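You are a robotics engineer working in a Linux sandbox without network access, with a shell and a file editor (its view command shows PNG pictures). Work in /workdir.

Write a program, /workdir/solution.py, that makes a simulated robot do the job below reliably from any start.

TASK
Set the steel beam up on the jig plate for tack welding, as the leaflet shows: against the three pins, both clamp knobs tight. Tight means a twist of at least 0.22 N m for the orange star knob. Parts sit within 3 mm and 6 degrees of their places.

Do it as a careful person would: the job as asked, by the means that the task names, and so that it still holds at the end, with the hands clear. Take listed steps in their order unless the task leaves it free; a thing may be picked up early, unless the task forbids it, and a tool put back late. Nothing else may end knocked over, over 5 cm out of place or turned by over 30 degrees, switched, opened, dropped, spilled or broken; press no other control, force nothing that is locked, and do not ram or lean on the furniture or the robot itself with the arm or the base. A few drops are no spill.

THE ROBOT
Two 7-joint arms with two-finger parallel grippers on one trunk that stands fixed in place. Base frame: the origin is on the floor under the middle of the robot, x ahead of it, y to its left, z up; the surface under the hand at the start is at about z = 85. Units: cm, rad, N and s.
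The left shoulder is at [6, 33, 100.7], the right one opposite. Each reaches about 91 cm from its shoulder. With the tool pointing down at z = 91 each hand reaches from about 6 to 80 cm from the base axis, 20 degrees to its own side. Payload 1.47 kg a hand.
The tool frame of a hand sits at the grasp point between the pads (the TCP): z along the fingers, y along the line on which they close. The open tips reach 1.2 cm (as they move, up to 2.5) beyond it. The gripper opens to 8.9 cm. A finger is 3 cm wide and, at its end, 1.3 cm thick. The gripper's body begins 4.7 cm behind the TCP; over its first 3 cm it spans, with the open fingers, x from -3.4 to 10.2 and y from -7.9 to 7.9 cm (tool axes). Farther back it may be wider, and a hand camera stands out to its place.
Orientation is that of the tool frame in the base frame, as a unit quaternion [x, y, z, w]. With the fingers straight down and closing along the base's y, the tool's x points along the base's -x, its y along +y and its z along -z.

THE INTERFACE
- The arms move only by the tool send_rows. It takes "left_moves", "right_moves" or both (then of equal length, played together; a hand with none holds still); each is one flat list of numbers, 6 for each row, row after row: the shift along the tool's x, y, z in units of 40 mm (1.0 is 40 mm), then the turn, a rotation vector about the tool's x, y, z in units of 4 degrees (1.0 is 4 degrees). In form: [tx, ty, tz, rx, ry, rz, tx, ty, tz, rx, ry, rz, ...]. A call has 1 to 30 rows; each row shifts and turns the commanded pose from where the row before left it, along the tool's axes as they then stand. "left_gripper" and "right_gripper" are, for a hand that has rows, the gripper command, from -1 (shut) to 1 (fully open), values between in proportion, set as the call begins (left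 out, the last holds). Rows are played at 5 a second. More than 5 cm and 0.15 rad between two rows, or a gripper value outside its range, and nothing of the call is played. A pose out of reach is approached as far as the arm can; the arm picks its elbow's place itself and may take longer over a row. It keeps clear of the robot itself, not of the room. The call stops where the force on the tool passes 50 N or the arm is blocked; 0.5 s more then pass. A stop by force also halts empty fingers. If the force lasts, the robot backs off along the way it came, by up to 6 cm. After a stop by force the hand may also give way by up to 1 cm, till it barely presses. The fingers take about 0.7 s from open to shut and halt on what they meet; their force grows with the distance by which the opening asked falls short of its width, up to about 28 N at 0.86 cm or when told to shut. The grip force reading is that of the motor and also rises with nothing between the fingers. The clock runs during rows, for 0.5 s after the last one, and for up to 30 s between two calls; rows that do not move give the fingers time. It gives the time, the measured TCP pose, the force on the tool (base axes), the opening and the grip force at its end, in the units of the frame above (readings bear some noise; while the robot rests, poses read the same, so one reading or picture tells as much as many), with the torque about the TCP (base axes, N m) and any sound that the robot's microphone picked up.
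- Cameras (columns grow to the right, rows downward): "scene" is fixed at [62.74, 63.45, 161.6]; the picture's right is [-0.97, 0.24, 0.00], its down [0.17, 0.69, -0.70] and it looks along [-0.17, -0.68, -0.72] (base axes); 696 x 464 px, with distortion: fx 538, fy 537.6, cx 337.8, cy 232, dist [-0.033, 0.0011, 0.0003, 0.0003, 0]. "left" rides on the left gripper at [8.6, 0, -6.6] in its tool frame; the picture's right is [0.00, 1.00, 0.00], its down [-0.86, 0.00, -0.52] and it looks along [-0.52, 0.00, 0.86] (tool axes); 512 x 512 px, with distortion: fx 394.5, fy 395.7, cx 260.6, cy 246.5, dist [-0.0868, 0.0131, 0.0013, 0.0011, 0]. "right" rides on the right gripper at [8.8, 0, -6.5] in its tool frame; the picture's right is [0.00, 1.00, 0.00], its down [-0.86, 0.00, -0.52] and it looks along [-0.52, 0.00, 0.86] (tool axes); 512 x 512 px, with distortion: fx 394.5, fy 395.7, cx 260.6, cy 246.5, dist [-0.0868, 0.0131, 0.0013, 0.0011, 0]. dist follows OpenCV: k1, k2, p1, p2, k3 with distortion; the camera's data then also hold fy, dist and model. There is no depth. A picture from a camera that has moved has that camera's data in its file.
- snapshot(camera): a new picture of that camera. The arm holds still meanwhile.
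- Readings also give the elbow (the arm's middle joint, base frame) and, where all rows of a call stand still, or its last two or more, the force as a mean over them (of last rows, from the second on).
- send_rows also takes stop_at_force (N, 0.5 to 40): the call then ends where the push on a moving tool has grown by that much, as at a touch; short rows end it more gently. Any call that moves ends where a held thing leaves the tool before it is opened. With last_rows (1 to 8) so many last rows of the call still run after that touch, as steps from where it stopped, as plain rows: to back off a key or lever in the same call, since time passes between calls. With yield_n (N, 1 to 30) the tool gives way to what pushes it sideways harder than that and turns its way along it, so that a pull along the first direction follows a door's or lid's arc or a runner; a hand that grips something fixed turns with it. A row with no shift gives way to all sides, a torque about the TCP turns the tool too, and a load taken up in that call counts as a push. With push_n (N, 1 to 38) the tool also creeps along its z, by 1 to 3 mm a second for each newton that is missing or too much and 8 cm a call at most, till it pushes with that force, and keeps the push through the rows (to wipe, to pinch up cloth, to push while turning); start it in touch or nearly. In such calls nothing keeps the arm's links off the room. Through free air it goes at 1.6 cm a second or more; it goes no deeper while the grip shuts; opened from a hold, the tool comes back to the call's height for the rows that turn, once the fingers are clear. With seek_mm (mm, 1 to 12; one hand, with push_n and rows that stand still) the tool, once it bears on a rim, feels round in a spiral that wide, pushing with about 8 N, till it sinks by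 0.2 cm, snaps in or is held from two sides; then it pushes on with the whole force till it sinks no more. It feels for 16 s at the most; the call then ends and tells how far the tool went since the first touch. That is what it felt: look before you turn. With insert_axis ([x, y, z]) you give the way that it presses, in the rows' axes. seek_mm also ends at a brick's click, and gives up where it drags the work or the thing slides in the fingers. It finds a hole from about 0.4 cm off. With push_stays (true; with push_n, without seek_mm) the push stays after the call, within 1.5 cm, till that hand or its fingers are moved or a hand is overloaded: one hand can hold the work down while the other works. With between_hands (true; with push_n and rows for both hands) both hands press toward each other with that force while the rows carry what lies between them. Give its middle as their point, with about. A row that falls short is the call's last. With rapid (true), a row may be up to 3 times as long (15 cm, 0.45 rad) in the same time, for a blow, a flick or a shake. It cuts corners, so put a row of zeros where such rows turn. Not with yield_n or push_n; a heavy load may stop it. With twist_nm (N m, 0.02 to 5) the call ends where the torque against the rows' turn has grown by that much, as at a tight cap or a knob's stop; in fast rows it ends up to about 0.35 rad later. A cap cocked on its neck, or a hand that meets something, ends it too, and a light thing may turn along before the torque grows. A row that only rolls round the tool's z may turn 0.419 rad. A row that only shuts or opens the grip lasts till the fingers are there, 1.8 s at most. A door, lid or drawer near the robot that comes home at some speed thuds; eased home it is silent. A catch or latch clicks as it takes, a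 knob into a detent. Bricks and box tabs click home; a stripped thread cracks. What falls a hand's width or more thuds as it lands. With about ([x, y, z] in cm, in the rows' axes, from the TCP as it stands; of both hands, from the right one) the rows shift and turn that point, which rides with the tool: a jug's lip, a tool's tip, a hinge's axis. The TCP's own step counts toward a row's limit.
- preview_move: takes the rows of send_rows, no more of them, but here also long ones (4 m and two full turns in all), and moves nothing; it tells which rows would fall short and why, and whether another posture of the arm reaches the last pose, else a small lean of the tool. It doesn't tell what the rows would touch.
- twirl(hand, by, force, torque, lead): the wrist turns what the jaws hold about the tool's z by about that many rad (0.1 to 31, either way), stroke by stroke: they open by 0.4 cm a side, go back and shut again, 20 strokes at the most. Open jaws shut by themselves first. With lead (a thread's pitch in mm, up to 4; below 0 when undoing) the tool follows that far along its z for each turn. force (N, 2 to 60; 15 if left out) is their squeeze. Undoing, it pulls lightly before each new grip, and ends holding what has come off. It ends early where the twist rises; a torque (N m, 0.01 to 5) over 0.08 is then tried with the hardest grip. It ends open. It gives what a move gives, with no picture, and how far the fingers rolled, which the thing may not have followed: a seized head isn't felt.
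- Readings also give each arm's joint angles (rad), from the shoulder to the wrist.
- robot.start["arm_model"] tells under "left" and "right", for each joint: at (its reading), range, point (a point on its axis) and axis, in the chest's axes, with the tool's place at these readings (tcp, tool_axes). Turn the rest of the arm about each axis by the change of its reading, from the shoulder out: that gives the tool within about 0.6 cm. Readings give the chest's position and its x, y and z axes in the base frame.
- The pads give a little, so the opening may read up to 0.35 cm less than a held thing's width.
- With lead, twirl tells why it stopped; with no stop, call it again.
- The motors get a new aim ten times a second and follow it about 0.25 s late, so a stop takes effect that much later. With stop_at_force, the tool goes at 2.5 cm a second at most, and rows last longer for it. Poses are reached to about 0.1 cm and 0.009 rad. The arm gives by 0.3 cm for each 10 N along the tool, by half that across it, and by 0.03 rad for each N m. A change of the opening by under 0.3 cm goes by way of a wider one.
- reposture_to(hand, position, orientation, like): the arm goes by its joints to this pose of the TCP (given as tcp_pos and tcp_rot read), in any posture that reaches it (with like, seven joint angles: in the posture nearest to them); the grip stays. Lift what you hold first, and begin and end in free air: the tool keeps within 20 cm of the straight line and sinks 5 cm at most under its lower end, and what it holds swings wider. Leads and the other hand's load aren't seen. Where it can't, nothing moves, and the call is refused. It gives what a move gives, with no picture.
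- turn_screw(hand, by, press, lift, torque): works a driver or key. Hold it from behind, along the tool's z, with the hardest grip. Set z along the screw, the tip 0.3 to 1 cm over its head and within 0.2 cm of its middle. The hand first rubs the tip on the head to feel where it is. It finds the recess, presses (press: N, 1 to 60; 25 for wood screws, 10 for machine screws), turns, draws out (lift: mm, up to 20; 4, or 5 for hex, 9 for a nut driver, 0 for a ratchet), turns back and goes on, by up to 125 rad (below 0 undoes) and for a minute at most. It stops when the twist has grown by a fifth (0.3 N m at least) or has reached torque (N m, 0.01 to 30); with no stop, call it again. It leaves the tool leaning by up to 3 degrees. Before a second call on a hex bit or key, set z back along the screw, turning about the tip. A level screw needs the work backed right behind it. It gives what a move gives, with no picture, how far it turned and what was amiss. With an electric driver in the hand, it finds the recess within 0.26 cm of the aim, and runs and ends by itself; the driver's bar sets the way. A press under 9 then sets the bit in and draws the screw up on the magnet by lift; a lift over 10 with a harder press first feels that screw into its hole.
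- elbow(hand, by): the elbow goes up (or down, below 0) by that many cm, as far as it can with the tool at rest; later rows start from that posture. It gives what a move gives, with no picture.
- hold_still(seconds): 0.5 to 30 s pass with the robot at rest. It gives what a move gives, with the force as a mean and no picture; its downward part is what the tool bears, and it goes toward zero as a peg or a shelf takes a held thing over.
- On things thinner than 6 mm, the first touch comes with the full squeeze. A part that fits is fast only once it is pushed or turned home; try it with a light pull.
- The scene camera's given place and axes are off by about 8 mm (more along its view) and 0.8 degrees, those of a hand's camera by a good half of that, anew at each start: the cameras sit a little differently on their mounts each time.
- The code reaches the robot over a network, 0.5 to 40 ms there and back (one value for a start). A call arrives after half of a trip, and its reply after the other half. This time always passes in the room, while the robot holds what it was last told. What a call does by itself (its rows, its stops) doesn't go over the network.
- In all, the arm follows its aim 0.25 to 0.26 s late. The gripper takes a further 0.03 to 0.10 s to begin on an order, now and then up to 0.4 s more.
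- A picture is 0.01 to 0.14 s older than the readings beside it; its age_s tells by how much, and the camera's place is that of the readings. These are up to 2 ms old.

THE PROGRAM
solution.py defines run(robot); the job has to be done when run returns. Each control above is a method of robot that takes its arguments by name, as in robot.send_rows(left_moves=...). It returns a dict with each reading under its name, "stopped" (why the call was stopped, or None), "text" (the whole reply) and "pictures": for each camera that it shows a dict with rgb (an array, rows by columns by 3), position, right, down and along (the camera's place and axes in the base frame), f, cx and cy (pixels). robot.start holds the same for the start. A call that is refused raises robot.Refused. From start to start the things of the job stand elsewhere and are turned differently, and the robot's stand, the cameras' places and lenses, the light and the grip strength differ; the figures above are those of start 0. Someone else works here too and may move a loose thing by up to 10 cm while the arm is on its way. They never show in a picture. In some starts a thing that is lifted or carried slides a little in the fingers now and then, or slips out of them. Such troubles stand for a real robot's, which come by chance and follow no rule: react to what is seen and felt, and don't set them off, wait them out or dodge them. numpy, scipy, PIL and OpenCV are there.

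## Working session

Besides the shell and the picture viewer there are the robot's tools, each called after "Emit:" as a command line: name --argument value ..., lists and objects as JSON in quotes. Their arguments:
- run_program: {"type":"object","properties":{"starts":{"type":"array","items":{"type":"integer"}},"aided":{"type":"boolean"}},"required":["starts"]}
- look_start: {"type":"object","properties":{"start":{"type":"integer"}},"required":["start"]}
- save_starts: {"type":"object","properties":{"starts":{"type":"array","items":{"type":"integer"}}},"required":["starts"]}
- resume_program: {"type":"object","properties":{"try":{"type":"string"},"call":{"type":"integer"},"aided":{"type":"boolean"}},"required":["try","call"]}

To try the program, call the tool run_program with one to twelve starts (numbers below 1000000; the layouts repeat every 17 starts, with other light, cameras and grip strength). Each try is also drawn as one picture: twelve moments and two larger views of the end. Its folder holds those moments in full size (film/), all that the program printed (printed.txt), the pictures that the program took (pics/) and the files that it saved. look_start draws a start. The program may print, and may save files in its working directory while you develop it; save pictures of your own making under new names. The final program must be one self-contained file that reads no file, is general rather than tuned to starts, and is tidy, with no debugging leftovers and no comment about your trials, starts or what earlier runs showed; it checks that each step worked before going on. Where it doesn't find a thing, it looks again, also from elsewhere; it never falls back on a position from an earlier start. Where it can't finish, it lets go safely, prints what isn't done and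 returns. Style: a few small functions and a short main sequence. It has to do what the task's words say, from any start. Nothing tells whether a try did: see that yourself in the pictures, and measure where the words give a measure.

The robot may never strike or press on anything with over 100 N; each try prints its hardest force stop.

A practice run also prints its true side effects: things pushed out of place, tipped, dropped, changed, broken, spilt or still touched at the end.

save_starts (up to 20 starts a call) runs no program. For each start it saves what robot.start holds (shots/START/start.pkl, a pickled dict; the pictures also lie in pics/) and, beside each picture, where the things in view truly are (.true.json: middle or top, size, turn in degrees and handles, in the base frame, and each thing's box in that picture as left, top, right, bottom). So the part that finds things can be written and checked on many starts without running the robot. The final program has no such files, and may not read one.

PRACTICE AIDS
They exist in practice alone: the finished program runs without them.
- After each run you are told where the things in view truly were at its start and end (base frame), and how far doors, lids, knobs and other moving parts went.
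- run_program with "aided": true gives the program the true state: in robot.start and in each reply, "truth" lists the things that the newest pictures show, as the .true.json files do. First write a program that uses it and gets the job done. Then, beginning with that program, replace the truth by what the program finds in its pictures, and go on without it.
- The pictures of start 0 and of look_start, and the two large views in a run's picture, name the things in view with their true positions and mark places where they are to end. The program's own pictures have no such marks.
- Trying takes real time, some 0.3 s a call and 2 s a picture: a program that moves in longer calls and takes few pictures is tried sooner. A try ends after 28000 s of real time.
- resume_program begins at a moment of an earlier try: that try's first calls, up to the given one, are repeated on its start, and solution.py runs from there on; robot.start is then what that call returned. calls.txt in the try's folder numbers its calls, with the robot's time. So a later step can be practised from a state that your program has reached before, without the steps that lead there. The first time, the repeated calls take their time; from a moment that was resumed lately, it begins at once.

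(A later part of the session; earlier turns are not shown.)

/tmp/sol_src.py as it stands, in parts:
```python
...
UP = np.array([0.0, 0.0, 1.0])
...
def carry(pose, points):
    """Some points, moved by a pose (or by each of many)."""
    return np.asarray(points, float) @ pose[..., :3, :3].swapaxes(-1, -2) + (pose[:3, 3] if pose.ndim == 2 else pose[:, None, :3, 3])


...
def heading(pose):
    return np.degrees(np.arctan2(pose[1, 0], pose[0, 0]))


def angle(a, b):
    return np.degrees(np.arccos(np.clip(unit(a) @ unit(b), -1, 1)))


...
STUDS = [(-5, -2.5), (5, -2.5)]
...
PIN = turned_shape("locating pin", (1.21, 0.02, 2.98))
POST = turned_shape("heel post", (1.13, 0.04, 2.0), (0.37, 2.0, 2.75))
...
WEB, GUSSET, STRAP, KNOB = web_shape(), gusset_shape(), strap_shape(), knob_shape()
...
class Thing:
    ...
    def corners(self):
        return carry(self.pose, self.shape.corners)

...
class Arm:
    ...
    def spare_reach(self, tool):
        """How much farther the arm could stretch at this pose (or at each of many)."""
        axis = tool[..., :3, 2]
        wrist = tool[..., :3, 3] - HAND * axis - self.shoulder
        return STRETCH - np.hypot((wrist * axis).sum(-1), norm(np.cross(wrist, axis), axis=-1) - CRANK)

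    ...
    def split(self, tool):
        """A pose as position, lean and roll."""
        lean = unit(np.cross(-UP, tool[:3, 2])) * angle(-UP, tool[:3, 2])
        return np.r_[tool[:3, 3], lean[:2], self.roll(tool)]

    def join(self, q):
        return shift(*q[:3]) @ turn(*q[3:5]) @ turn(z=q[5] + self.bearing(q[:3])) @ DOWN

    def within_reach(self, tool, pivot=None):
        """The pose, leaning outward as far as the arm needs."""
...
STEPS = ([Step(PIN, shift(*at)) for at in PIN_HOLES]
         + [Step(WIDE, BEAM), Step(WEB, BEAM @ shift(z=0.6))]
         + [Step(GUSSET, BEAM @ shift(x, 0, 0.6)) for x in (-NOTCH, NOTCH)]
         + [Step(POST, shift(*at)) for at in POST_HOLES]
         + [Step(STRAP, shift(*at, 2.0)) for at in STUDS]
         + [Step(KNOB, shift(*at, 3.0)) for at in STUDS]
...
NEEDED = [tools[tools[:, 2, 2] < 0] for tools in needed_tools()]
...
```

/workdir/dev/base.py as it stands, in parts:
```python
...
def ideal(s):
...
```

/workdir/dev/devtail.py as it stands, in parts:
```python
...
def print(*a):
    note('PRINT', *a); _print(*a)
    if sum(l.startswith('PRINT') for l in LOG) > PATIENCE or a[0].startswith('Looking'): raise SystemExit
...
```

```bash
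cd /workdir; ls runs | tail -30; ls runs/019_start22 | head -20; cat dev/lg dev/t10.py dev/t22.py dev/base.py dev/ov.py dev/sub.py dev/sheet.py
```

```text
013_start16
013_start3
014_start1
014_start12
014_start16
014_start3
015_start0
015_start12
015_start2
015_start7
016_start0
016_start12
016_start4
016_start7
017_start5
017_start6
017_start8
017_start9
018_start18
018_start19
018_start20
018_start27
018_start28
018_start30
018_start31
018_start32
019_start22
019_start23
019_start25
019_start26
calls.txt
film
film.png
log.txt
o139.jpg
o139.pkl
o145.jpg
o145.pkl
o154.jpg
o154.pkl
o156.jpg
o156.pkl
o162.jpg
o162.pkl
o170.jpg
o170.pkl
o172.jpg
o172.pkl
o177.jpg
o177.pkl
#!/bin/bash
# lg run from to : log with calls ; lg run : notes only
f=$(ls /workdir/runs/$1*/log.txt)
if [ -z "$2" ]; then grep -v '^      #\|^travel\|^follow\|^found' $f | cut -c1-200; else sed -n "/$2/,/${3:-^end t}/p" $f | grep -v ' snapshot ' | sed 's/ J\[[^]]*\]//; s/send_rows //; s/^ *//; s/\(\.[0-9][0-9]\)[0-9][0-9]*/\1/g; s/left_gripper/g/' | cut -c1-${4:-220}; fi
from base import *
import base; base.note=lambda *a:0
def carry_out(b,part,seat,out):
    for n in range(6):
        arm,hold,taken,then=plan_move(b,part,seat); tool=taken@hold.tool
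        out.append('%s%.0f'%(arm.side[0] if then is not None else '',angle(-UP,tool[:3,2])))
        if hold.rough: out.append('ROUGH'); return
        if then is None:
            if part.shape is KNOB: out.append('x%d'%sixths(stances(b.left,b.relief(part),seat@PIN.symmetries,[hold],1.1)).max())
            return
        if isinstance(then,Handover): out.append('HO'); return
        part.pose=then; out.append('>(%.0f,%.0f)'%tuple((inv(b.board.pose)@then)[:2,3]))
    out.append('LOOP')
def drag(b,out):
    for k in range(12):
        sp=shortfall(b.left,b.plate.pose,.5)
        if not sp: break
        p=plan_pull(b)
        if p is None: break
        t=behind_stud(b.left,carry(b.plate.pose,(*p[0],0)),p[1])
        b.plate.pose=pulled(b.plate.pose,*p); out.append('%d:%.1f/%.0f'%(p[0][0],norm(p[1]),angle(t[:3,2],-UP)))
    return sp
if __name__=='__main__':
  for s in map(int,sys.argv[1:]):
    b=ideal(s); t0=time.time(); out=[]; P0=b.plate.pose
    sp=drag(b,out)
    L=inv(P0)@b.plate.pose
    print(s,' '.join(out),'short %.1f'%sp,'moved %.1f %.0f'%(norm(L[:2,3]),heading(L)),'gap %.1f'%(plate_margins(b,b.plate.pose[None])[0,0]+1.2),'%.0fs'%(time.time()-t0),end=' | '); t0=time.time(); out=[]
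    for step in STEPS:
        seat=b.seat(step); shape=step.shape
        part=min([p for p in b.loose() if p.shape is shape],key=lambda p:norm((p.pose-seat)[:3,3]))
        o=[]
        try: carry_out(b,part,seat,o)
        except Trouble as e: o.append('FAIL')
        out.append(shape.name.split()[-1][:2]+':'+''.join(o))
        part.pose,part.step=seat,step
    print(' '.join(out),'%.0fs'%(time.time()-t0),flush=True)
"""routes from simulated drops"""
from base import *
import base; base.note=lambda *a:0
from t10 import carry_out
CASES=pickle.load(open('drops.pkl','rb'))
def scene(c):
    b=ideal(c['s']); b.plate.pose=c['plate']
    for p,(pose,f) in zip(b.parts,c['parts']): p.pose,p.step=pose,f or None
    part=b.parts[c['index']]; part.pose=c['pose']; return b,part
if __name__=='__main__':
    ks=eval(sys.argv[1])
    for k in ks:
        c=CASES[k]
        if c['pose'][2,3]<84: continue
        b,part=scene(c); o=[]; t0=time.time()
        head='%d %d %s b%s p%s up%s'%(k,c['s'],part.shape.name,carry(inv(b.board.pose),part.centre).round(1),carry(inv(b.plate.pose),part.centre)[:2].round(1),part.pose[2,:3].round(1))
        try: carry_out(b,part,c['seat'],o)
        except Trouble as e: o.append('FAIL')
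        print(head,' '.join(o),'%.0fs'%(time.time()-t0),flush=True)
import pickle,json,time,sys,glob,os
_here=os.path.dirname(os.path.abspath(__file__))
_src='\n'.join(open(f).read() for f in sorted(glob.glob(_here+'/src/*.py')))
open('/tmp/sol_src.py','w').write(_src)
exec(compile(_src,'/tmp/sol_src.py','exec'))
def note(*a): print(*a)
def show(*a): pass
np.set_printoptions(precision=2,suppress=True,linewidth=200)
def truth(s): return json.load(open(f'{_here}/../shots/{s}/pics/000_scene.true.json'))['things']
def draw(view,things,scale=2,others=None):
    im=cv2.resize(np.clip(view.colour[...,::-1],0,255).astype(np.uint8),None,fx=scale,fy=scale,interpolation=cv2.INTER_CUBIC)
    for t in things:
        _,px,_=view.trace(t,things if others is None else others)
        for p in px: cv2.circle(im,tuple(np.rint(((p+.5)*scale-.5)*16).astype(int)),14,(0,0,255),-1,cv2.LINE_AA,4)
    return im
def rundir(n): return sorted(glob.glob(f'{_here}/../runs/{n.rstrip("/")}*'))[0]
def picture(run,call,cam='left'):
    snaps=[int(l.split()[0]) for l in open(rundir(run)+'/calls.txt') if 'snapshot' in l]
    files=sorted(x[:-5] for x in glob.glob(rundir(run)+'/pics/*.json') if '/000_' not in x and 'true' not in x)
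    f=files[snaps.index(call)-len(snaps)] if call else f'{rundir(run)}/pics/000_{cam}'; d=json.load(open(f+'.json')); d['rgb']=cv2.imread(f+'.png')[...,::-1].copy(); return d
def start_of(run): return pickle.load(open(f'{_here}/../shots/{int(rundir(run).split("start")[-1])%17}/start.pkl','rb'))
def rview(run,call,mount,opening=8.9,cam='left'):
    d=start_of(run); T=shift(*d[cam+'_tcp_pos']); T[:3,:3]=Rotation.from_quat(d[cam+'_tcp_rot']).as_matrix()
    rel=inv(View(d['pictures'][cam]).stated)@T; p=picture(run,call,cam)
    return View(p,mount,View(p).stated@rel,opening)
def fake(run):
    class R: start=start_of(run)
    return Bench(R)
def ideal(s):
    d=pickle.load(open(f'{_here}/../shots/{s}/start.pkl','rb'))
    class R: start=d
    b=Bench(R); t=truth(s); g=lambda n:[x for x in t if n in x['name']]
    b.plate=Thing(PLATE,shift(*g('jig plate')[0]['centre'][:2],86.9)@turn(z=g('jig plate')[0]['yaw']))
    B=shift(*g('board')[0]['centre'][:2],87)@turn(z=-135); b.board=Thing(BOARD,B)
    top = Thing(slab_shape("bench", grid((-70, 70), (-20, 60), (-6, -2))), B)
    leaflet = Thing(slab_shape("leaflet", np.vstack([rectangle((-50, 50), (17.4 + 0.4 * z, 37), z - 2) for z in (0, 28)])), B)
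    b.scenery=[top,leaflet]
    b.parts=[Thing(sh,B@h) for sh,hs in HOLDERS.items() for h in hs if sh not in (POST,KNOB)]
    b.parts+=[Thing(POST,shift(*x['centre'][:2],x['foot_top_z'][0]+1.4)) for x in g('post')]+[Thing(KNOB,shift(*x['centre'][:2],87)@turn(z=x['yaw'])) for x in g('knob')]
    return b
from base import *
SH={s.name:s for s in (PLATE,BOARD,*HOLDERS)}
def loadview(run,call,opening=None):
    d=pickle.load(open(f'{rundir(run)}/o{call:03d}.pkl','rb'))
    if opening is None:
        import re
        w=None
        for l in open(rundir(run)+'/log.txt'):
            m=re.match(r' +#(\d+) t',l)
            if m and int(m[1])>call: break
            if m: w=float(re.search(r' w([\d.-]+) ',l)[1])
        opening=w
    v=View(picture(run,call),d['mount'],d['tool'],opening); v.opening=opening
    return v,[Thing(SH[n],p,f) for n,p,f in d['things']]
def events(run,key):
    out=[];c=None;step=None
    for l in open(rundir(run)+'/log.txt'):
        if 'snapshot' in l: c=int(l.split()[0][1:])
        if l.startswith('=== step'): step=' '.join(l.split()[3:]).split(' call')[0]
        if l.startswith(key): out.append((c,step,l.strip()))
    return out
def crop(v,th,things,half=70,scale=4):
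    im=draw(v,[th],scale,things); p=(v.project(th.centre).clip(half,512-half)*scale).astype(int); h=half*scale
    im=im[p[1]-h:p[1]+h,p[0]-h:p[0]+h]; return (255*(im/255.)**.6).astype(np.uint8)
def montage(ims,n=4):
    while len(ims)%n: ims.append(ims[0]*0)
    cv2.imwrite('/workdir/pics/a.png',np.vstack([np.hstack(ims[i:i+n]) for i in range(0,len(ims),n)]))
def sub(p,*pairs):
    import glob
    p=glob.glob('/workdir/dev/src/'+p+'*')[0] if '.' not in p else p
    s=open(p).read()
    for a,b in zip(pairs[::2],pairs[1::2]):
        assert s.count(a)==1,(p,a,s.count(a)); s=s.replace(a,b)
    open(p,'w').write(s)
def between(p,a,b,new):
    import glob
    p=glob.glob('/workdir/dev/src/'+p+'*')[0] if '.' not in p else p
    s=open(p).read(); i=s.index(a); j=s.index(b,i+1) if b else len(s)
    open(p,'w').write(s[:i]+new+s[j:])
import sys,cv2,glob,numpy as np
run=glob.glob('/workdir/runs/'+sys.argv[1]+'*')[0]; box=[int(x) for x in sys.argv[2].split(',')]; ims=[]
for c in sys.argv[3:]:
    im=cv2.imread(f'{run}/o{int(c):03d}.jpg')[box[1]:box[3],box[0]:box[2]]; im=(255*(im/255.)**.7).astype(np.uint8); cv2.putText(im,c,(5,20),0,.7,(0,255,0),2); ims.append(im)
n=max(1,min(len(ims),2000//ims[0].shape[1]))
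while len(ims)%n: ims.append(ims[0]*0)
cv2.imwrite('/workdir/pics/a.png',np.vstack([np.hstack(ims[i:i+n]) for i in range(0,len(ims),n)]))
```

View /workdir/start0/pics/000_scene.png

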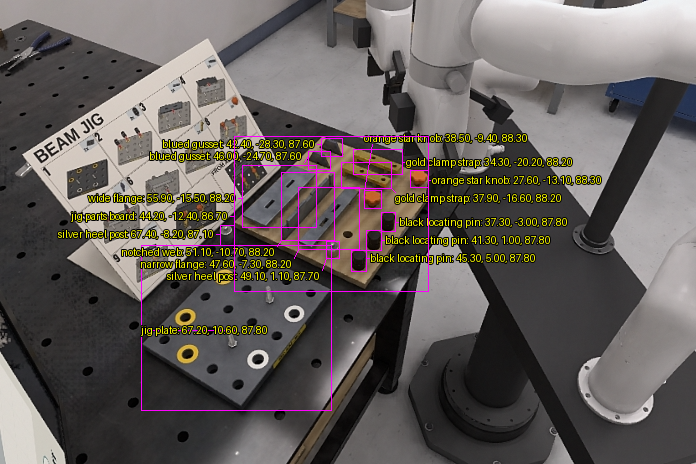

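```bash
cd /workdir/dev; cat > t27.py <<'E'
from base import *
import base; base.note=lambda *a:0
for s in range(16):
    b=ideal(s); P=b.plate.pose; arm=b.left
    rad=(P[:3,3]-arm.shoulder)[:2]; 
    out=[]
    for step,tools in zip([t for t in STEPS if t.shape not in (PIN,POST,KNOB)],NEEDED):
        out.append('%s%5.1f'%(step.shape.name.split()[-1][:2],arm.spare_reach(P@tools).max()))
    kn=[angle(arm.within_reach(arm.join(np.r_[carry(P,(*st,5)),0,0,180]))[:3,2],-UP) for st in STUDS]
    top=b.scenery[0].pose
    edge=carry(inv(top),b.plate.corners[:8])[:,1].min()+20
    print(s,'r%.0f'%norm(rad),'yaw%4.0f'%((heading(P)-np.degrees(np.arctan2(rad[1],rad[0]))+180)%360-180),' '.join(out),'knob lean %.0f %.0f'%tuple(kn),'edge %.1f'%edge,'R r%.0f'%norm((P[:3,3]-b.right.shoulder)[:2]), 'board r%.0f'%norm((b.board.pose[:3,3]-arm.shoulder)[:2]))
E
OMP_NUM_THREADS=1 python t27.py
```

```text
0 r65 yaw-115 fl  3.1 we  4.8 gu  7.8 gu 14.4 st 15.9 st 21.0 fl  3.0 knob lean 0 0 edge 10.0 R r75 board r59
1 r64 yaw 114 fl 10.8 we 12.4 gu 14.8 gu 21.7 st 13.3 st 17.7 fl 10.5 knob lean 0 0 edge 0.6 R r86 board r54
2 r73 yaw-126 fl -3.8 we -1.0 gu -1.4 gu  7.6 st  6.2 st 12.9 fl -3.2 knob lean 8 0 edge 10.0 R r90 board r60
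3 r69 yaw-103 fl -0.8 we -0.3 gu  6.5 gu 10.1 st 14.8 st 17.6 fl -1.4 knob lean 0 0 edge 8.1 R r87 board r54
4 r74 yaw-112 fl -5.9 we -4.5 gu -0.3 gu  5.5 st  7.9 st 12.2 fl -6.0 knob lean 8 1 edge 10.0 R r77 board r69
5 r74 yaw 145 fl  0.3 we  5.0 gu -3.4 gu  9.5 st -2.1 st  6.5 fl  1.8 knob lean 20 3 edge 0.2 R r88 board r70
6 r70 yaw  75 fl  4.2 we  4.9 gu 15.1 gu 10.5 st 10.8 st  7.8 fl  3.6 knob lean 4 9 edge 4.5 R r83 board r64
7 r66 yaw  38 fl  7.8 we 12.2 gu 17.1 gu  4.7 st 14.1 st  5.7 fl  9.0 knob lean 0 4 edge 5.8 R r94 board r51
8 r74 yaw-120 fl -5.5 we -3.2 gu -1.8 gu  6.0 st  6.0 st 11.9 fl -5.1 knob lean 10 0 edge 10.0 R r86 board r64
9 r70 yaw  85 fl  4.3 we  3.9 gu 14.4 gu 12.9 st 10.4 st  9.5 fl  3.1 knob lean 5 7 edge 4.3 R r86 board r59
10 r70 yaw-122 fl -1.1 we  1.3 gu  2.0 gu 10.3 st  9.7 st 16.0 fl -0.7 knob lean 2 0 edge 9.9 R r85 board r59
11 r61 yaw -28 fl  9.8 we 14.4 gu 18.3 gu  5.3 st 19.9 st 10.6 fl 11.1 knob lean 0 0 edge 2.2 R r74 board r59
12 r61 yaw-131 fl  7.9 we 11.0 gu  8.7 gu 18.7 st 15.9 st 23.5 fl  8.5 knob lean 0 0 edge 3.1 R r85 board r54
13 r61 yaw 133 fl 13.6 we 17.1 gu 12.4 gu 23.5 st 12.9 st 20.3 fl 14.3 knob lean 0 0 edge 1.5 R r89 board r50
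14 r69 yaw-128 fl  0.3 we  3.3 gu  2.0 gu 11.5 st  9.4 st 16.6 fl  1.0 knob lean 0 0 edge 10.0 R r89 board r55
15 r66 yaw-125 fl  3.0 we  5.6 gu  5.4 gu 14.2 st 13.0 st 19.7 fl  3.4 knob lean 0 0 edge 10.0 R r84 board r54
```

```bash
cd /workdir/dev; grep -n "def pull_stud" -A28 src_v2/h_*.py; for r in 018_start19 018_start20 018_start27 018_start31 017_start5 017_start8 016_start4 019_start22 019_start25; do echo "-- $r"; ./lg $r | grep -E '^(pull|pushed|relocate jig|drag|PRINT)' | head -9 | cut -c1-130; done
```

```text
58:def pull_stud(bench, stud, pull):
59-    """Puts the fingers over a stud and draws it along with one pad, making up for what the arm gives."""
60-    arm, way = bench.left, unit(pull)
61-    at = carry(bench.plate.pose, (*stud, STUD_TOP - 1))
62-    tools = [shift(*at) @ turn(z=np.degrees(np.arctan2(way[1], way[0])) + side) @ DOWN @ shift(z=1 - tip_depth(HOOK))
63-             for side in (90, -90)]
64-    tool = min(tools, key=lambda t: abs(arm.roll(t) - 180) + 0.2 * abs(arm.roll(t) - arm.roll(arm.pose)))
65-    for offset in (3 * UP, pull + 1.1 * way):
66-        tool = moved(arm.within_reach(moved(tool, offset), at + offset), -offset)
67-    bench.travel(arm, raised(tool, 4), HOOK)
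68-    if not arm.go(tool, 0.6, stop_at_force=8):
69-        start, sent = arm.pose, 0
70-        for _ in range(3):
71-            left_to_go = pull + 1.1 * way - (arm.pose - start)[:3, 3]
72-            if norm(left_to_go) < 0.4 or arm.slide(left_to_go, 0.5):
73-                break
74-            sent += left_to_go
75-        arm.slide((arm.pose - start)[:3, 3] - sent - 0.8 * way if norm(arm.force) > 15 else -0.8 * way, 0.6)
76-    arm.go(raised(arm.pose, 5), 2)
77-
78-
79-def draw_plate_near(bench):
80-    """Draws the plate toward the left arm till the arm can work on it with the tool upright."""
81-    for _ in range(12):
82-        note('short', shortfall(bench.left, bench.plate.pose, .75))  #dbg
83-        pull = shortfall(bench.left, bench.plate.pose, 0.75) and plan_pull(bench)
84-        if not pull:
85-            return
86-        note('pull', pull, 'expect', pulled(bench.plate.pose, *pull)[:3, 3], heading(pulled(bench.plate.pose, *pull)))  #dbg
-- 018_start19
pull ((-5 -2.50) [-3.83  3.21  0.  ]) expect [75.04 24.2  86.9 ] -124.12
relocate jig plate [77.9  21.38 86.9 ] -134.84 0.09
relocate jig plate [75.67 23.52 86.9 ] -127.57 0.98
pull ((5 -2.50) [-2.82  1.03  0.  ]) expect [73.04 24.08 86.9 ] -132.66
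relocate jig plate [75.7  23.47 86.9 ] -127.38 0.09
relocate jig plate [73.3 24.  86.9] -133.05 0.96
pull ((5 -2.50) [-2.3   1.93  0.  ]) expect [71.19 25.35 86.9 ] -139.27
relocate jig plate [73.24 23.7  86.9 ] -133.35 0.10
relocate jig plate [71.57 24.89 86.9 ] -137.70 0.98
-- 018_start20
pull ((-5 -2.50) [-4.7   1.71  0.  ]) expect [70.04 23.18 86.89] -102.22
relocate jig plate [73.64 21.4  86.89] -111.61 0.13
relocate jig plate [70.29 22.75 86.89] -104.86 0.97
PRINT Trying again: the gusset does not sit in its place.
relocate jig plate [70.31 22.76 86.89] -104.79 0.93
PRINT Stopped: not to be seen: gusset. Not set in: gusset, gusset, heel post, heel post, clamp strap, clamp strap, star knob, star
-- 018_start27
pull ((5 -2.50) [-3.83  3.21  0.  ]) expect [70.65 19.98 86.92] -145.06
relocate jig plate [74.43 17.56 86.92] -135.46 0.10
relocate jig plate [71.42 19.2  86.92] -142.62 0.96
pull ((5 -2.50) [-1.15  0.96  0.  ]) expect [70.32 19.89 86.92] -145.41
relocate jig plate [71.02 19.13 86.92] -141.91 0.28
relocate jig plate [70.72 19.52 86.92] -144.60 0.96
relocate jig plate [70.7  19.54 86.92] -144.61 0.90
PRINT The beam is set up against the pins and both knobs are tight.
-- 018_start31
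pull ((5 -2.50) [-3.83  3.21  0.  ]) expect [70.65 27.04 86.91] -144.50
relocate jig plate [74.23 24.57 86.91] -134.79 0.10
relocate jig plate [70.54 27.06 86.91] -144.68 0.97
relocate jig plate [70.51 27.03 86.91] -144.71 0.84
PRINT The beam is set up against the pins and both knobs are tight.
-- 017_start5
pull ((-5 -2.50) [-3.83  3.21  0.  ]) expect [74.03 19.89 86.91] 137.53
relocate jig plate [77.6  17.29 86.91] 133.34 0.93
pull ((-5 -2.50) [-2.5   4.33  0.  ]) expect [74.87 20.85 86.91] 141.59
relocate jig plate [77.49 17.31 86.91] 132.16 0.09
relocate jig plate [75.97 21.64 86.91] 140.75 0.81
pull ((-5 -2.50) [-4.7  -1.71  0.  ]) expect [71.46 20.58 86.91] 133.76
relocate jig plate [76.03 21.54 86.91] 140.16 0.09
relocate jig plate [71.77 20.07 86.91] 137.90 0.77
pull ((5 -2.50) [-0.26  1.48  0.  ]) expect [71.44 21.52 86.91] 137.20
-- 017_start8
pull ((-5 -2.50) [-3.83  3.21  0.  ]) expect [75.   17.15 86.9 ] -123.92
relocate jig plate [77.87 14.17 86.9 ] -133.87 0.11
relocate jig plate [75.77 16.19 86.9 ] -128.20 0.96
pull ((-5 -2.50) [-2.3   1.93  0.  ]) expect [74.08 18.03 86.9 ] -121.90
relocate jig plate [75.51 16.35 86.9 ] -127.80 0.11
relocate jig plate [74.66 17.2  86.9 ] -124.51 0.97
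pull ((5 -2.50) [-2.3   1.93  0.  ]) expect [72.65 18.54 86.9 ] -131.23
relocate jig plate [74.73 17.13 86.9 ] -124.77 0.10
relocate jig plate [72.87 18.08 86.9 ] -129.18 0.97
-- 016_start4
pull ((5 -2.50) [-2.5   4.33  0.  ]) expect [71.99  6.76 86.91] -146.69
relocate jig plate [74.33  3.39 86.91] -135.10 0.10
relocate jig plate [71.94  6.76 86.91] -144.12 0.98
pull ((5 -2.50) [-3.83  3.21  0.  ]) expect [68.18  9.12 86.91] -152.93
relocate jig plate [71.97  6.91 86.91] -144.09 0.08
relocate jig plate [68.4   8.86 86.91] -152.81 0.97
pull ((5 -2.50) [-0.75  1.3   0.  ]) expect [67.64  9.85 86.91] -155.97
relocate jig plate [68.14  8.77 86.91] -154.22 0.21
relocate jig plate [67.66  9.49 86.91] -155.62 0.97
-- 019_start22
pull ((-5 -2.50) [-2.82  1.03  0.  ]) expect [75.18 18.12 86.9 ] 132.83
pushed [ 0.1  0.2 -0.7] [ 0.48 -0.24  0.07]
relocate jig plate [77.88 17.08 86.9 ] 132.90 0.96
pull ((-5 -2.50) [-2.82  1.03  0.  ]) expect [75.06 18.11 86.9 ] 132.82
pushed [0.6 0.6 0.7] [-0.04 -0.12  0.34]
relocate jig plate [77.81 17.12 86.9 ] 132.87 0.95
pull ((-5 -2.50) [-2.82  1.03  0.  ]) expect [75.   18.15 86.9 ] 132.80
pushed [ 0.9 -0.9  0.3] [-0.49 -0.12  0.61]
relocate jig plate [77.69 17.17 86.9 ] 132.84 0.93
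-- 019_start25
pull ((-5 -2.50) [-3.83  3.21  0.  ]) expect [75.   17.16 86.91] -123.62
pushed [-0.1  0.4  0.9] [-3.46  1.43  1.39]
relocate jig plate [77.98 14.04 86.91] -132.89 0.13
relocate jig plate [75.92 16.01 86.91] -128.58 0.97
pull ((5 -2.50) [-3.83  3.21  0.  ]) expect [72.44 18.24 86.91] -139.26
pushed [-0.3  0.4 -0.1] [-3.8   2.26  0.85]
relocate jig plate [75.93 15.9  86.91] -128.92 0.10
relocate jig plate [73.07 17.78 86.91] -136.18 0.97
pull ((-5 -2.50) [-1.5  2.6  0. ]) expect [72.08 20.22 86.91] -130.76
```

```bash
cd /workdir/dev; grep -n HOOK src_v2/*.py | head -2; ./lg 018_start19 '^pull' '=== step' 200 | grep -v '^travel\|^follow\|^relocate\|^short' | head -24 | cut -c1-190; echo; ./lg 017_start5 '^pull' '=== step' 200 | grep -v '^travel\|^follow\|^relocate\|^short' | head -20| cut -c1-190
```

```text
src_v2/h_plate.py:6:HOOK = 2.4
src_v2/h_plate.py:62:    tools = [shift(*at) @ turn(z=np.degrees(np.arctan2(way[1], way[0])) + side) @ DOWN @ shift(z=1 - tip_depth(HOOK))
pull ((-5 -2.50) [-3.83  3.21  0.  ]) expect [75.04 24.2  86.9 ] -124.12
#24 t88.1 n14 {'g': -0.46} p[79.48, 26.58, 95.03] F[-0.4, 0.7, -0.6] T[-0.01, 0.01, 0.01] w2.35 e111 
#25 t90.3 n8 {'stop_at_force': 8} p[79.27, 26.56, 91.17] F[0.3, 0.3, -0.1] T[0.0, 0.0, 0.0] w2.35 e113 
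#26 t93.6 n13 {} p[75.73, 27.9, 92.16] F[30.3, -22.6, 3.6] T[-0.34, -0.58, -0.48] w3.01 e120 
#27 t95.8 n6 {} p[74.77, 28.83, 92.32] F[3.7, -2.0, 0.2] T[-0.03, -0.07, -0.02] w2.47 e121 stops so far: 1 | stopped in row 6 (left hand): the arm was blocked (hand on something outside); th
#28 t96.7 n2 {} p[75.25, 28.68, 92.12] F[0.1, -0.5, 0.4] T[-0.02, 0.0, -0.02] w2.38 e120 stops so far: 1
#29 t98.0 n4 {} p[75.12, 28.64, 97.25] F[-0.5, 0.2, 0.4] T[-0.03, 0.01, 0.01] w2.38 e121 stops so far: 1
#30 t100.6 n6 {'g': 1.0} p[77.1, 26.43, 103.38] F[-0.5, -0.1, -0.1] T[-0.03, 0.02, -0.02] w8.86 e116 stops so far: 1
#32 t106.1 n22 {'g': 1.0} p[75.53, 16.49, 103.6] F[0.4, 0.0, -0.2] T[0.04, -0.01, 0.0] w8.86 e116 stops so far: 1
pull ((5 -2.50) [-2.82  1.03  0.  ]) expect [73.04 24.08 86.9 ] -132.66
#34 t111.6 n8 {'g': -0.46} p[70.69, 21.09, 95.16] F[-0.3, -0.3, 0.4] T[-0.01, 0.02, 0.02] w2.45 e119 stops so far: 1
#35 t113.9 n8 {'stop_at_force': 8} p[70.46, 21.04, 91.04] F[-0.6, -0.5, -0.5] T[0.02, -0.01, 0.04] w2.45 e119 stops so far: 1
#36 t116.8 n9 {} p[67.72, 21.91, 91.62] F[29.7, -10.9, -3.0] T[-0.08, -0.26, -0.05] w2.95 e123 stops so far: 1
#37 t118.6 n3 {} p[66.83, 22.24, 91.77] F[30.7, -11.6, 4.6] T[-0.2, -0.43, -0.07] w2.94 e124 stops so far: 1
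#38 t119.5 n2 {} p[66.8, 22.26, 91.74] F[31.4, -13.2, 12.2] T[-0.22, -0.52, -0.07] w3.01 e124 stops so far: 1
#39 t121.7 n6 {} p[67.64, 22.02, 91.64] F[-0.7, -0.5, 0.1] T[-0.04, -0.01, -0.01] w2.37 e122 stops so far: 1
#40 t123.0 n4 {} p[67.67, 22.07, 96.64] F[-0.1, -0.7, 0.3] T[0.01, -0.01, 0.01] w2.37 e123 stops so far: 1
#41 t126.3 n8 {'g': 1.0} p[74.21, 18.77, 103.61] F[-0.1, 0.3, -0.6] T[-0.03, -0.02, 0.01] w8.91 e117 stops so far: 1
#43 t131.8 n22 {'g': 1.0} p[75.7, 28.49, 103.57] F[0.1, 0.2, -0.8] T[0.0, -0.02, -0.03] w8.91 e116 stops so far: 1
pull ((5 -2.50) [-2.3   1.93  0.  ]) expect [71.19 25.35 86.9 ] -139.27
#45 t135.7 n7 {'g': -0.46} p[68.16, 22.06, 94.93] F[-0.5, 0.4, -0.7] T[0.0, 0.02, 0.01] w2.42 e122 stops so far: 1
#46 t137.9 n8 {'stop_at_force': 8} p[67.94, 22.0, 91.21] F[-0.5, -0.4, 0.3] T[-0.02, 0.03, 0.01] w2.42 e122 stops so far: 1
#47 t140.8 n9 {} p[65.79, 23.05, 91.78] F[25.7, -18.2, -1.3] T[-0.25, -0.33, -0.1] w3.02 e124 stops so far: 1
#48 t142.1 n4 {} p[64.98, 23.73, 91.92] F[24.8, -27.5, 6.9] T[-0.37, -0.43, -0.22] w3.04 e125 stops so far: 1

pull ((-5 -2.50) [-3.83  3.21  0.  ]) expect [74.03 19.89 86.91] 137.53
#20 t60.1 n29 {'g': -0.46} p[82.7, 15.31, 95.19] F[0.5, 0.3, -0.5] T[-0.03, 0.03, -0.01] w2.44 e110 
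#21 t62.5 n9 {'stop_at_force': 8} p[82.69, 15.28, 91.02] F[-0.1, -0.4, 0.3] T[-0.01, 0.01, 0.01] w2.44 e110 
#22 t65.7 n13 {} p[78.09, 19.21, 90.89] F[-0.6, -0.5, -0.1] T[-0.02, -0.01, 0.02] w2.44 e117 
#23 t66.6 n2 {} p[78.63, 18.78, 90.82] F[0.2, 0.7, -0.4] T[0.0, 0.01, 0.0] w2.44 e116 
#24 t67.9 n4 {} p[78.63, 18.86, 95.79] F[-0.6, 0.0, 0.9] T[-0.01, -0.01, 0.02] w2.44 e117 
#25 t70.7 n6 {'g': 1.0} p[77.07, 22.24, 103.61] F[0.5, 0.9, 0.1] T[0.0, -0.01, -0.02] w8.87 e115 
#27 t76.4 n22 {'g': 1.0} p[75.23, 12.68, 103.41] F[0.5, 0.3, 0.0] T[0.02, 0.0, -0.01] w8.87 e115 
pull ((-5 -2.50) [-2.5   4.33  0.  ]) expect [74.87 20.85 86.91] 141.59
#29 t87.1 n19 {'g': -0.46} p[82.27, 15.49, 95.0] F[0.0, 0.0, 0.3] T[-0.05, 0.03, -0.01] w2.38 e111 
#30 t89.6 n8 {'stop_at_force': 8} p[82.37, 15.48, 91.03] F[1.0, -0.4, 0.0] T[-0.03, 0.02, -0.01] w2.38 e110 
#31 t92.8 n13 {} p[79.77, 17.23, 91.92] F[20.2, -33.0, 3.1] T[-0.45, -0.4, -0.59] w3.13 e116 
#32 t95.9 n8 {} p[79.2, 20.84, 91.85] F[2.8, -3.4, -0.3] T[-0.04, -0.02, -0.04] w2.45 e117 stops so far: 1 | stopped in row 8 (left hand): the arm was blocked (hand on something outside); th
#33 t97.3 n2 {} p[79.51, 20.5, 91.63] F[0.4, 0.3, -0.2] T[-0.01, -0.02, -0.04] w2.41 e117 stops so far: 1
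#34 t98.6 n4 {} p[79.51, 20.57, 96.76] F[0.0, 0.4, -0.2] T[0.0, -0.02, -0.02] w2.41 e117 stops so far: 1
#35 t101.8 n8 {'g': 1.0} p[76.93, 22.36, 103.53] F[-0.2, 0.2, 0.0] T[-0.02, 0.0, 0.01] w8.89 e115 stops so far: 1
#37 t107.3 n22 {'g': 1.0} p[74.92, 12.96, 103.59] F[0.4, -0.8, 0.8] T[0.02, 0.05, -0.04] w8.89 e115 stops so far: 1
pull ((-5 -2.50) [-4.7  -1.71  0.  ]) expect [71.46 20.58 86.91] 133.76
#39 t115.8 n7 {'g': -0.46} p[81.02, 20.4, 94.8] F[-0.6, 0.7, -0.2] T[0.0, 0.0, -0.04] w2.34 e111 stops so far: 1
#40 t118.0 n8 {'stop_at_force': 8} p[81.12, 20.48, 91.08] F[0.1, -0.2, 0.2] T[-0.02, -0.01, -0.01] w2.34 e111 stops so far: 1
```

```bash
cd /workdir/dev; grep -n -i "stud" src_v1/*.py | head -20; ls ../runs | tr '\n' ' '
```

```text
src_v1/b_shapes.py:49:STUDS = [(-5, -2.5), (5, -2.5)]
src_v1/b_shapes.py:50:STUD_TOP = 3.7
src_v1/b_shapes.py:58:    studs = [barrel(r, 0, top, *at) for at in STUDS for r, top in ((0.42, STUD_TOP), (0.75, 0.5))]
src_v1/b_shapes.py:60:    return Shape("jig plate", [grid((-12.5, 12.5), (-10, 10), (-PLATE_THICKNESS, 0))] + studs, rings + [rim], spacing=1.0)
src_v1/f_plate.py:4:NEEDED = ([[shift(*at, 7.1) @ DOWN] for at in STUDS] + [[BEAM @ shift(z=7.9) @ DOWN]]
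src_v1/f_plate.py:14:def pulled(plate, stud, pull):
src_v1/f_plate.py:15:    """Where the plate gets to when a stud is pulled along; friction spread over its face resists its turning."""
src_v1/f_plate.py:17:        at = carry(plate, (*stud, 0))
src_v1/f_plate.py:35:    """The first of the few pulls on the studs that best bring the work within the left arm's reach."""
src_v1/f_plate.py:38:    pulls = [(stud, length * way) for stud in STUDS for length in (1.5, 3, 5) for way in circle(1, 0, sides=18)]
src_v1/f_plate.py:41:        tries = [(cost + 0.5 + 0.1 * norm(pull), pulled(plate, stud, pull), first or (stud, pull))
src_v1/f_plate.py:42:                 for cost, plate, first in front for stud, pull in pulls
src_v1/f_plate.py:43:                 if max(norm((carry(plate, (*stud, 0)) + s * pull - arm.shoulder)[:2]) for s in (0, 1)) < 80]
src_v1/f_plate.py:57:def pull_stud(bench, stud, pull):
src_v1/f_plate.py:58:    """Puts the fingers over a stud and draws it along with one pad."""
src_v1/f_plate.py:60:    at = carry(bench.plate.pose, (*stud, STUD_TOP - 1))
src_v1/f_plate.py:68:        note('missed stud')  #dbg
src_v1/f_plate.py:95:        pull_stud(bench, *pull)
src_v1/g_job.py:7:         + [(STRAP, PLATE, shift(*at, 2.0)) for at in STUDS]
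src_v1/g_job.py:8:         + [(KNOB, PLATE, shift(*at, 3.0)) for at in STUDS]
002_start7 003_start0 004_start15 005_start2 006_start2 007_start13 008_start13 009_start13 010_start13 011_start0 011_start11 011_start12 011_start15 012_start0 012_start1 012_start12 012_start13 012_start16 012_start3 013_start0 013_start1 013_start12 013_start13 013_start16 013_start3 014_start1 014_start12 014_start16 014_start3 015_start0 015_start12 015_start2 015_start7 016_start0 016_start12 016_start4 016_start7 017_start5 017_start6 017_start8 017_start9 018_start18 018_start19 018_start20 018_start27 018_start28 018_start30 018_start31 018_start32 019_start22 019_start23 019_start25 019_start26 
```

```bash
cd /workdir/dev; cp -r src src_v3; grep -h '^final\|^beam ' ../runs/01[89]*/log.txt | cut -c1-150; grep -h '^examine' ../runs/01[6-9]*/log.txt | awk '{print}' | cut -c1-100 | head -60
```

```text
beam off [0.07 0.03 0.  ] 179.92
beam off [-0.01  0.02  0.  ] 0.34
beam off [0.04 0.02 0.  ] 0.09
beam off [0.03 0.02 0.  ] 0.09
beam (0.85 0.70 0.48 0.53)
beam off [0.03 0.01 0.  ] 0.34
beam (0.79 0.71 0.49 0.48)
final (0.82 0.82 0.66 0.64 0.69 0.72 0.61 0.83 0.54 0.44 0.64 0.68 0.60 0.54) 0.04
beam (0.91)
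beam (0.67 0.61 0.56 0.44)
beam (0.68 0.60 0.49 0.46)
beam (0.63 0.59 0.50 0.44)
beam (0.65 0.59 0.49 0.47)
final (0.83 0.81 0.71 0.52 0.57 0.41 0.55 0.45 0.40 0.53 0.63 0.14 0.32 0.63) 0.58
examine star knob [38.55 -9.43 88.29] tilt 0.00 0.69
examine heel post [67.42 -8.17 87.07] tilt 0.00 0.73
examine heel post [ 60.37 -11.59  85.64] tilt 57.42 0.20
examine star knob [63.03 -8.97 86.65] tilt 46.66 0.23
examine heel post [80.29 14.85 86.8 ] tilt 8.12 0.17
examine heel post [85.47 20.9  87.07] tilt 0.00 0.78
examine star knob [64.41  6.27 86.61] tilt 134.60 0.22
examine star knob [55.25  3.08 88.7 ] tilt 51.33 0.22
examine star knob [30.36 -3.72 88.3 ] tilt 0.00 0.64
examine gusset [44.76  5.87 89.2 ] tilt 0.00 0.66
examine wide flange [47.   -5.73 87.38] tilt 1.99 0.93
examine clamp strap [39.42  0.59 87.81] tilt 14.93 0.76
examine wide flange [57.59  4.75 87.31] tilt 0.00 0.92
examine web [57.4  -1.9  89.74] tilt 0.00 0.68
examine gusset [63.33 28.58 86.95] tilt 94.22 0.56
examine gusset [63.33 28.55 86.86] tilt 96.27 0.55
examine star knob [39.75 -6.83 88.3 ] tilt 0.00 0.68
examine star knob [ 32.79 -14.19  88.3 ] tilt 0.00 0.77
examine wide flange [47.84  1.44 87.36] tilt 1.37 0.92
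examine clamp strap [50.36 -0.12 87.63] tilt 8.36 0.82
examine star knob [37.19 -8.42 88.3 ] tilt 0.00 0.62
examine wide flange [50.58  4.89 87.3 ] tilt 0.00 0.94
examine wide flange [71.43 17.44 87.15] tilt 0.00 0.94
examine gusset [ 59.54 -14.06  87.98] tilt 89.28 0.63
examine gusset [50.67 -5.63 87.32] tilt 89.58 0.63
examine star knob [40.86  0.55 88.29] tilt 0.00 0.69
examine wide flange [48.35  8.88 87.32] tilt 1.30 0.95
examine clamp strap [ 52.83 -13.39  87.61] tilt 7.56 0.85
examine clamp strap [48.22  2.74 87.48] tilt 8.36 0.79
examine star knob [38.62 -3.25 88.29] tilt 0.00 0.71
examine star knob [32.55 -2.51 88.3 ] tilt 0.00 0.69
examine wide flange [65.9  18.6  88.94] tilt 43.98 0.76
examine wide flange [65.89 18.59 88.84] tilt 43.30 0.79
examine wide flange [65.9  18.61 88.87] tilt 43.38 0.79
examine wide flange [65.9  18.6  88.87] tilt 43.37 0.78
examine wide flange [65.88 18.6  88.84] tilt 43.21 0.78
examine wide flange [65.88 18.61 88.82] tilt 42.97 0.79
examine wide flange [65.91 18.58 88.89] tilt 43.56 0.77
examine star knob [44.54  4.12 88.3 ] tilt 0.00 0.66
examine gusset [59.71  4.95 89.54] tilt 25.90 0.44
examine gusset [64.26  7.28 87.68] tilt 72.54 0.25
examine gusset [53.06 18.26 87.33] tilt 82.34 0.23
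examine gusset [65.18 -6.77 88.1 ] tilt 75.08 0.24
examine gusset [52.41  0.59 87.3 ] tilt 76.92 0.38
examine star knob [32.78 -5.92 88.32] tilt 0.00 0.74
examine wide flange [46.99  8.48 87.32] tilt 0.00 0.88
examine star knob [39.61 -7.28 88.3 ] tilt 0.00 0.70
examine star knob [ 29.44 -10.46  88.3 ] tilt 0.00 0.71
examine heel post [70.97 -2.67 87.08] tilt 0.00 0.74
examine locating pin [50.32 11.38 86.21] tilt 89.54 0.64
examine locating pin [50.07 11.6  86.22] tilt 89.30 0.68
examine locating pin [46.35  3.14 88.24] tilt 90.67 0.72
examine heel post [45.1   1.05 88.14] tilt 90.49 0.59
examine heel post [ 48.11 -21.29  89.08] tilt 0.00 0.67
examine star knob [ 30.44 -15.57  86.96] tilt 0.00 0.80
examine star knob [ 40.41 -20.15  86.97] tilt 0.00 0.84
examine star knob [35.69 -8.09 86.95] tilt 0.00 0.82
examine star knob [32.11 -8.25 86.95] tilt 0.00 0.82
examine star knob [ 51.83 -14.71  86.95] tilt 0.00 0.78
examine star knob [ 44.68 -18.56  86.99] tilt 0.00 0.86
```

```bash
cd /workdir/dev; grep -n "def tighten" -A22 src_v2/i_job.py; grep -n "def set_in" -A22 src_v2/i_job.py; grep -h 'twirl' ../runs/018_start3[01]/log.txt | sed 's/ J\[[^]]*\]//' | cut -c1-420 | head -8
```

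```text
107:def tighten(bench):
108-    """Runs the held knob down its stud till the wrist feels it tight."""
109-    arm = bench.left
110-    for _ in range(5):
111-        reply = arm.read(bench.robot.twirl(hand=arm.side, by=31, force=25, torque=TIGHT, lead=1.25))
112-        note('twirl', reply['text'][reply['text'].find('fingers rolled'):].replace('\n', ' | '), arm.pose[:3, 3])  #dbg
113-        if "torque asked for" in (reply["stopped"] or ""):
114-            return
115-    let_go(arm)
116-    raise Trouble("the star knob does not get tight")
117-
118-
119-def sits(bench, part, seat, views):
120-    """Tells whether some views show a part on its seat, and notes it as fitted if so."""
121-    guesses = [seat @ turn(z=a) for a in range(0, 60, 5)] if part.shape is KNOB else [seat]
122-    seen = max((Thing(part.shape, guess) for guess in guesses), key=lambda guess: bench.score([guess], views))
123-    others = [t for t in bench.things if t is not part]
124-    align([seen], views, others, LOOSE * 0.2)
125-    off, score = inv(seat) @ seen.pose, agreement([seen], views, others)
126-    note('confirm', part.shape.name, off[:3, 3], np.degrees(rotvec(off)), score)  #dbg
127-    show(views[0], others + [seen])  #dbg
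128-    part.fitted = score > 0.42 and norm(off[:3, 3]) < 0.3 and angle(off[:3, 2], UP) < 6
129-    if part.fitted:
144:def set_in(bench, part, support, place):
145-    """Sets the held part into its place on a support."""
146-    arm, shape = bench.left, part.shape
147-    seat = best_way_round(arm, bench.relief(part), shape, raised(support.pose @ place, HANDLING[shape].short), arm.hold, 0.6)[1]
148-    place = inv(support.pose) @ raised(seat, -HANDLING[shape].short)
149-    if shape in (WIDE, KNOB):
150-        bring(bench, support, shift(*OFF_THE_PINS * (shape is WIDE)) @ place)
151-        lower(arm, support.pose @ place)
152-    else:
153-        insert(bench, support, place)
154-    if shape in (WIDE, WEB):
155-        slide_to_pins(bench)
156-    if shape is KNOB:
157-        tighten(bench)
158-    let_go(arm)
159-    confirm(bench, part, support, place)
160-
161-
162-def free_hands(bench):
163-    """Lays down what the hands hold, and opens them."""
164-    for arm in bench.arms:
165-        with contextlib.suppress(Trouble):
166-            if arm.load and not arm.load.fitted and arm.opening > 0.25:
      #230 t528.6 twirl n0 {'hand': 'left', 'by': 31, 'force': 25, 'torque': 0.35, 'lead': 1.25} p[71.75, 29.91, 93.49] F[1.1, -0.4, 0.0] T[0.01, 0.0, -0.01] w4.91 e119 fingers rolled: 16.406 | strokes: 6
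twirl fingers rolled: 16.406 | strokes: 6 [71.75 29.91 93.49]
      #231 t592.4 twirl n0 {'hand': 'left', 'by': 31, 'force': 25, 'torque': 0.35, 'lead': 1.25} p[71.68, 29.89, 93.31] F[0.5, -0.2, 0.2] T[-0.03, 0.01, -0.01] w4.91 e119 fingers rolled: 16.057 | strokes: 6
twirl fingers rolled: 16.057 | strokes: 6 [71.68 29.89 93.31]
      #232 t617.4 twirl n0 {'hand': 'left', 'by': 31, 'force': 25, 'torque': 0.35, 'lead': 1.25} p[71.74, 29.92, 93.26] F[0.2, 0.5, -0.6] T[-0.01, -0.04, 0.02] w4.91 e120 fingers rolled: 2.339 | strokes: 3 | stopped: the twist at the wrist rose to the torque asked for
twirl fingers rolled: 2.339 | strokes: 3 | stopped: the twist at the wrist rose to the torque asked for [71.74 29.92 93.26]
      #247 t705.1 twirl n0 {'hand': 'left', 'by': 31, 'force': 25, 'torque': 0.35, 'lead': 1.25} p[64.98, 37.27, 93.52] F[0.2, -0.5, 1.1] T[0.0, 0.0, 0.01] w4.88 e125 fingers rolled: 16.581 | strokes: 6
twirl fingers rolled: 16.581 | strokes: 6 [64.98 37.27 93.52]
```

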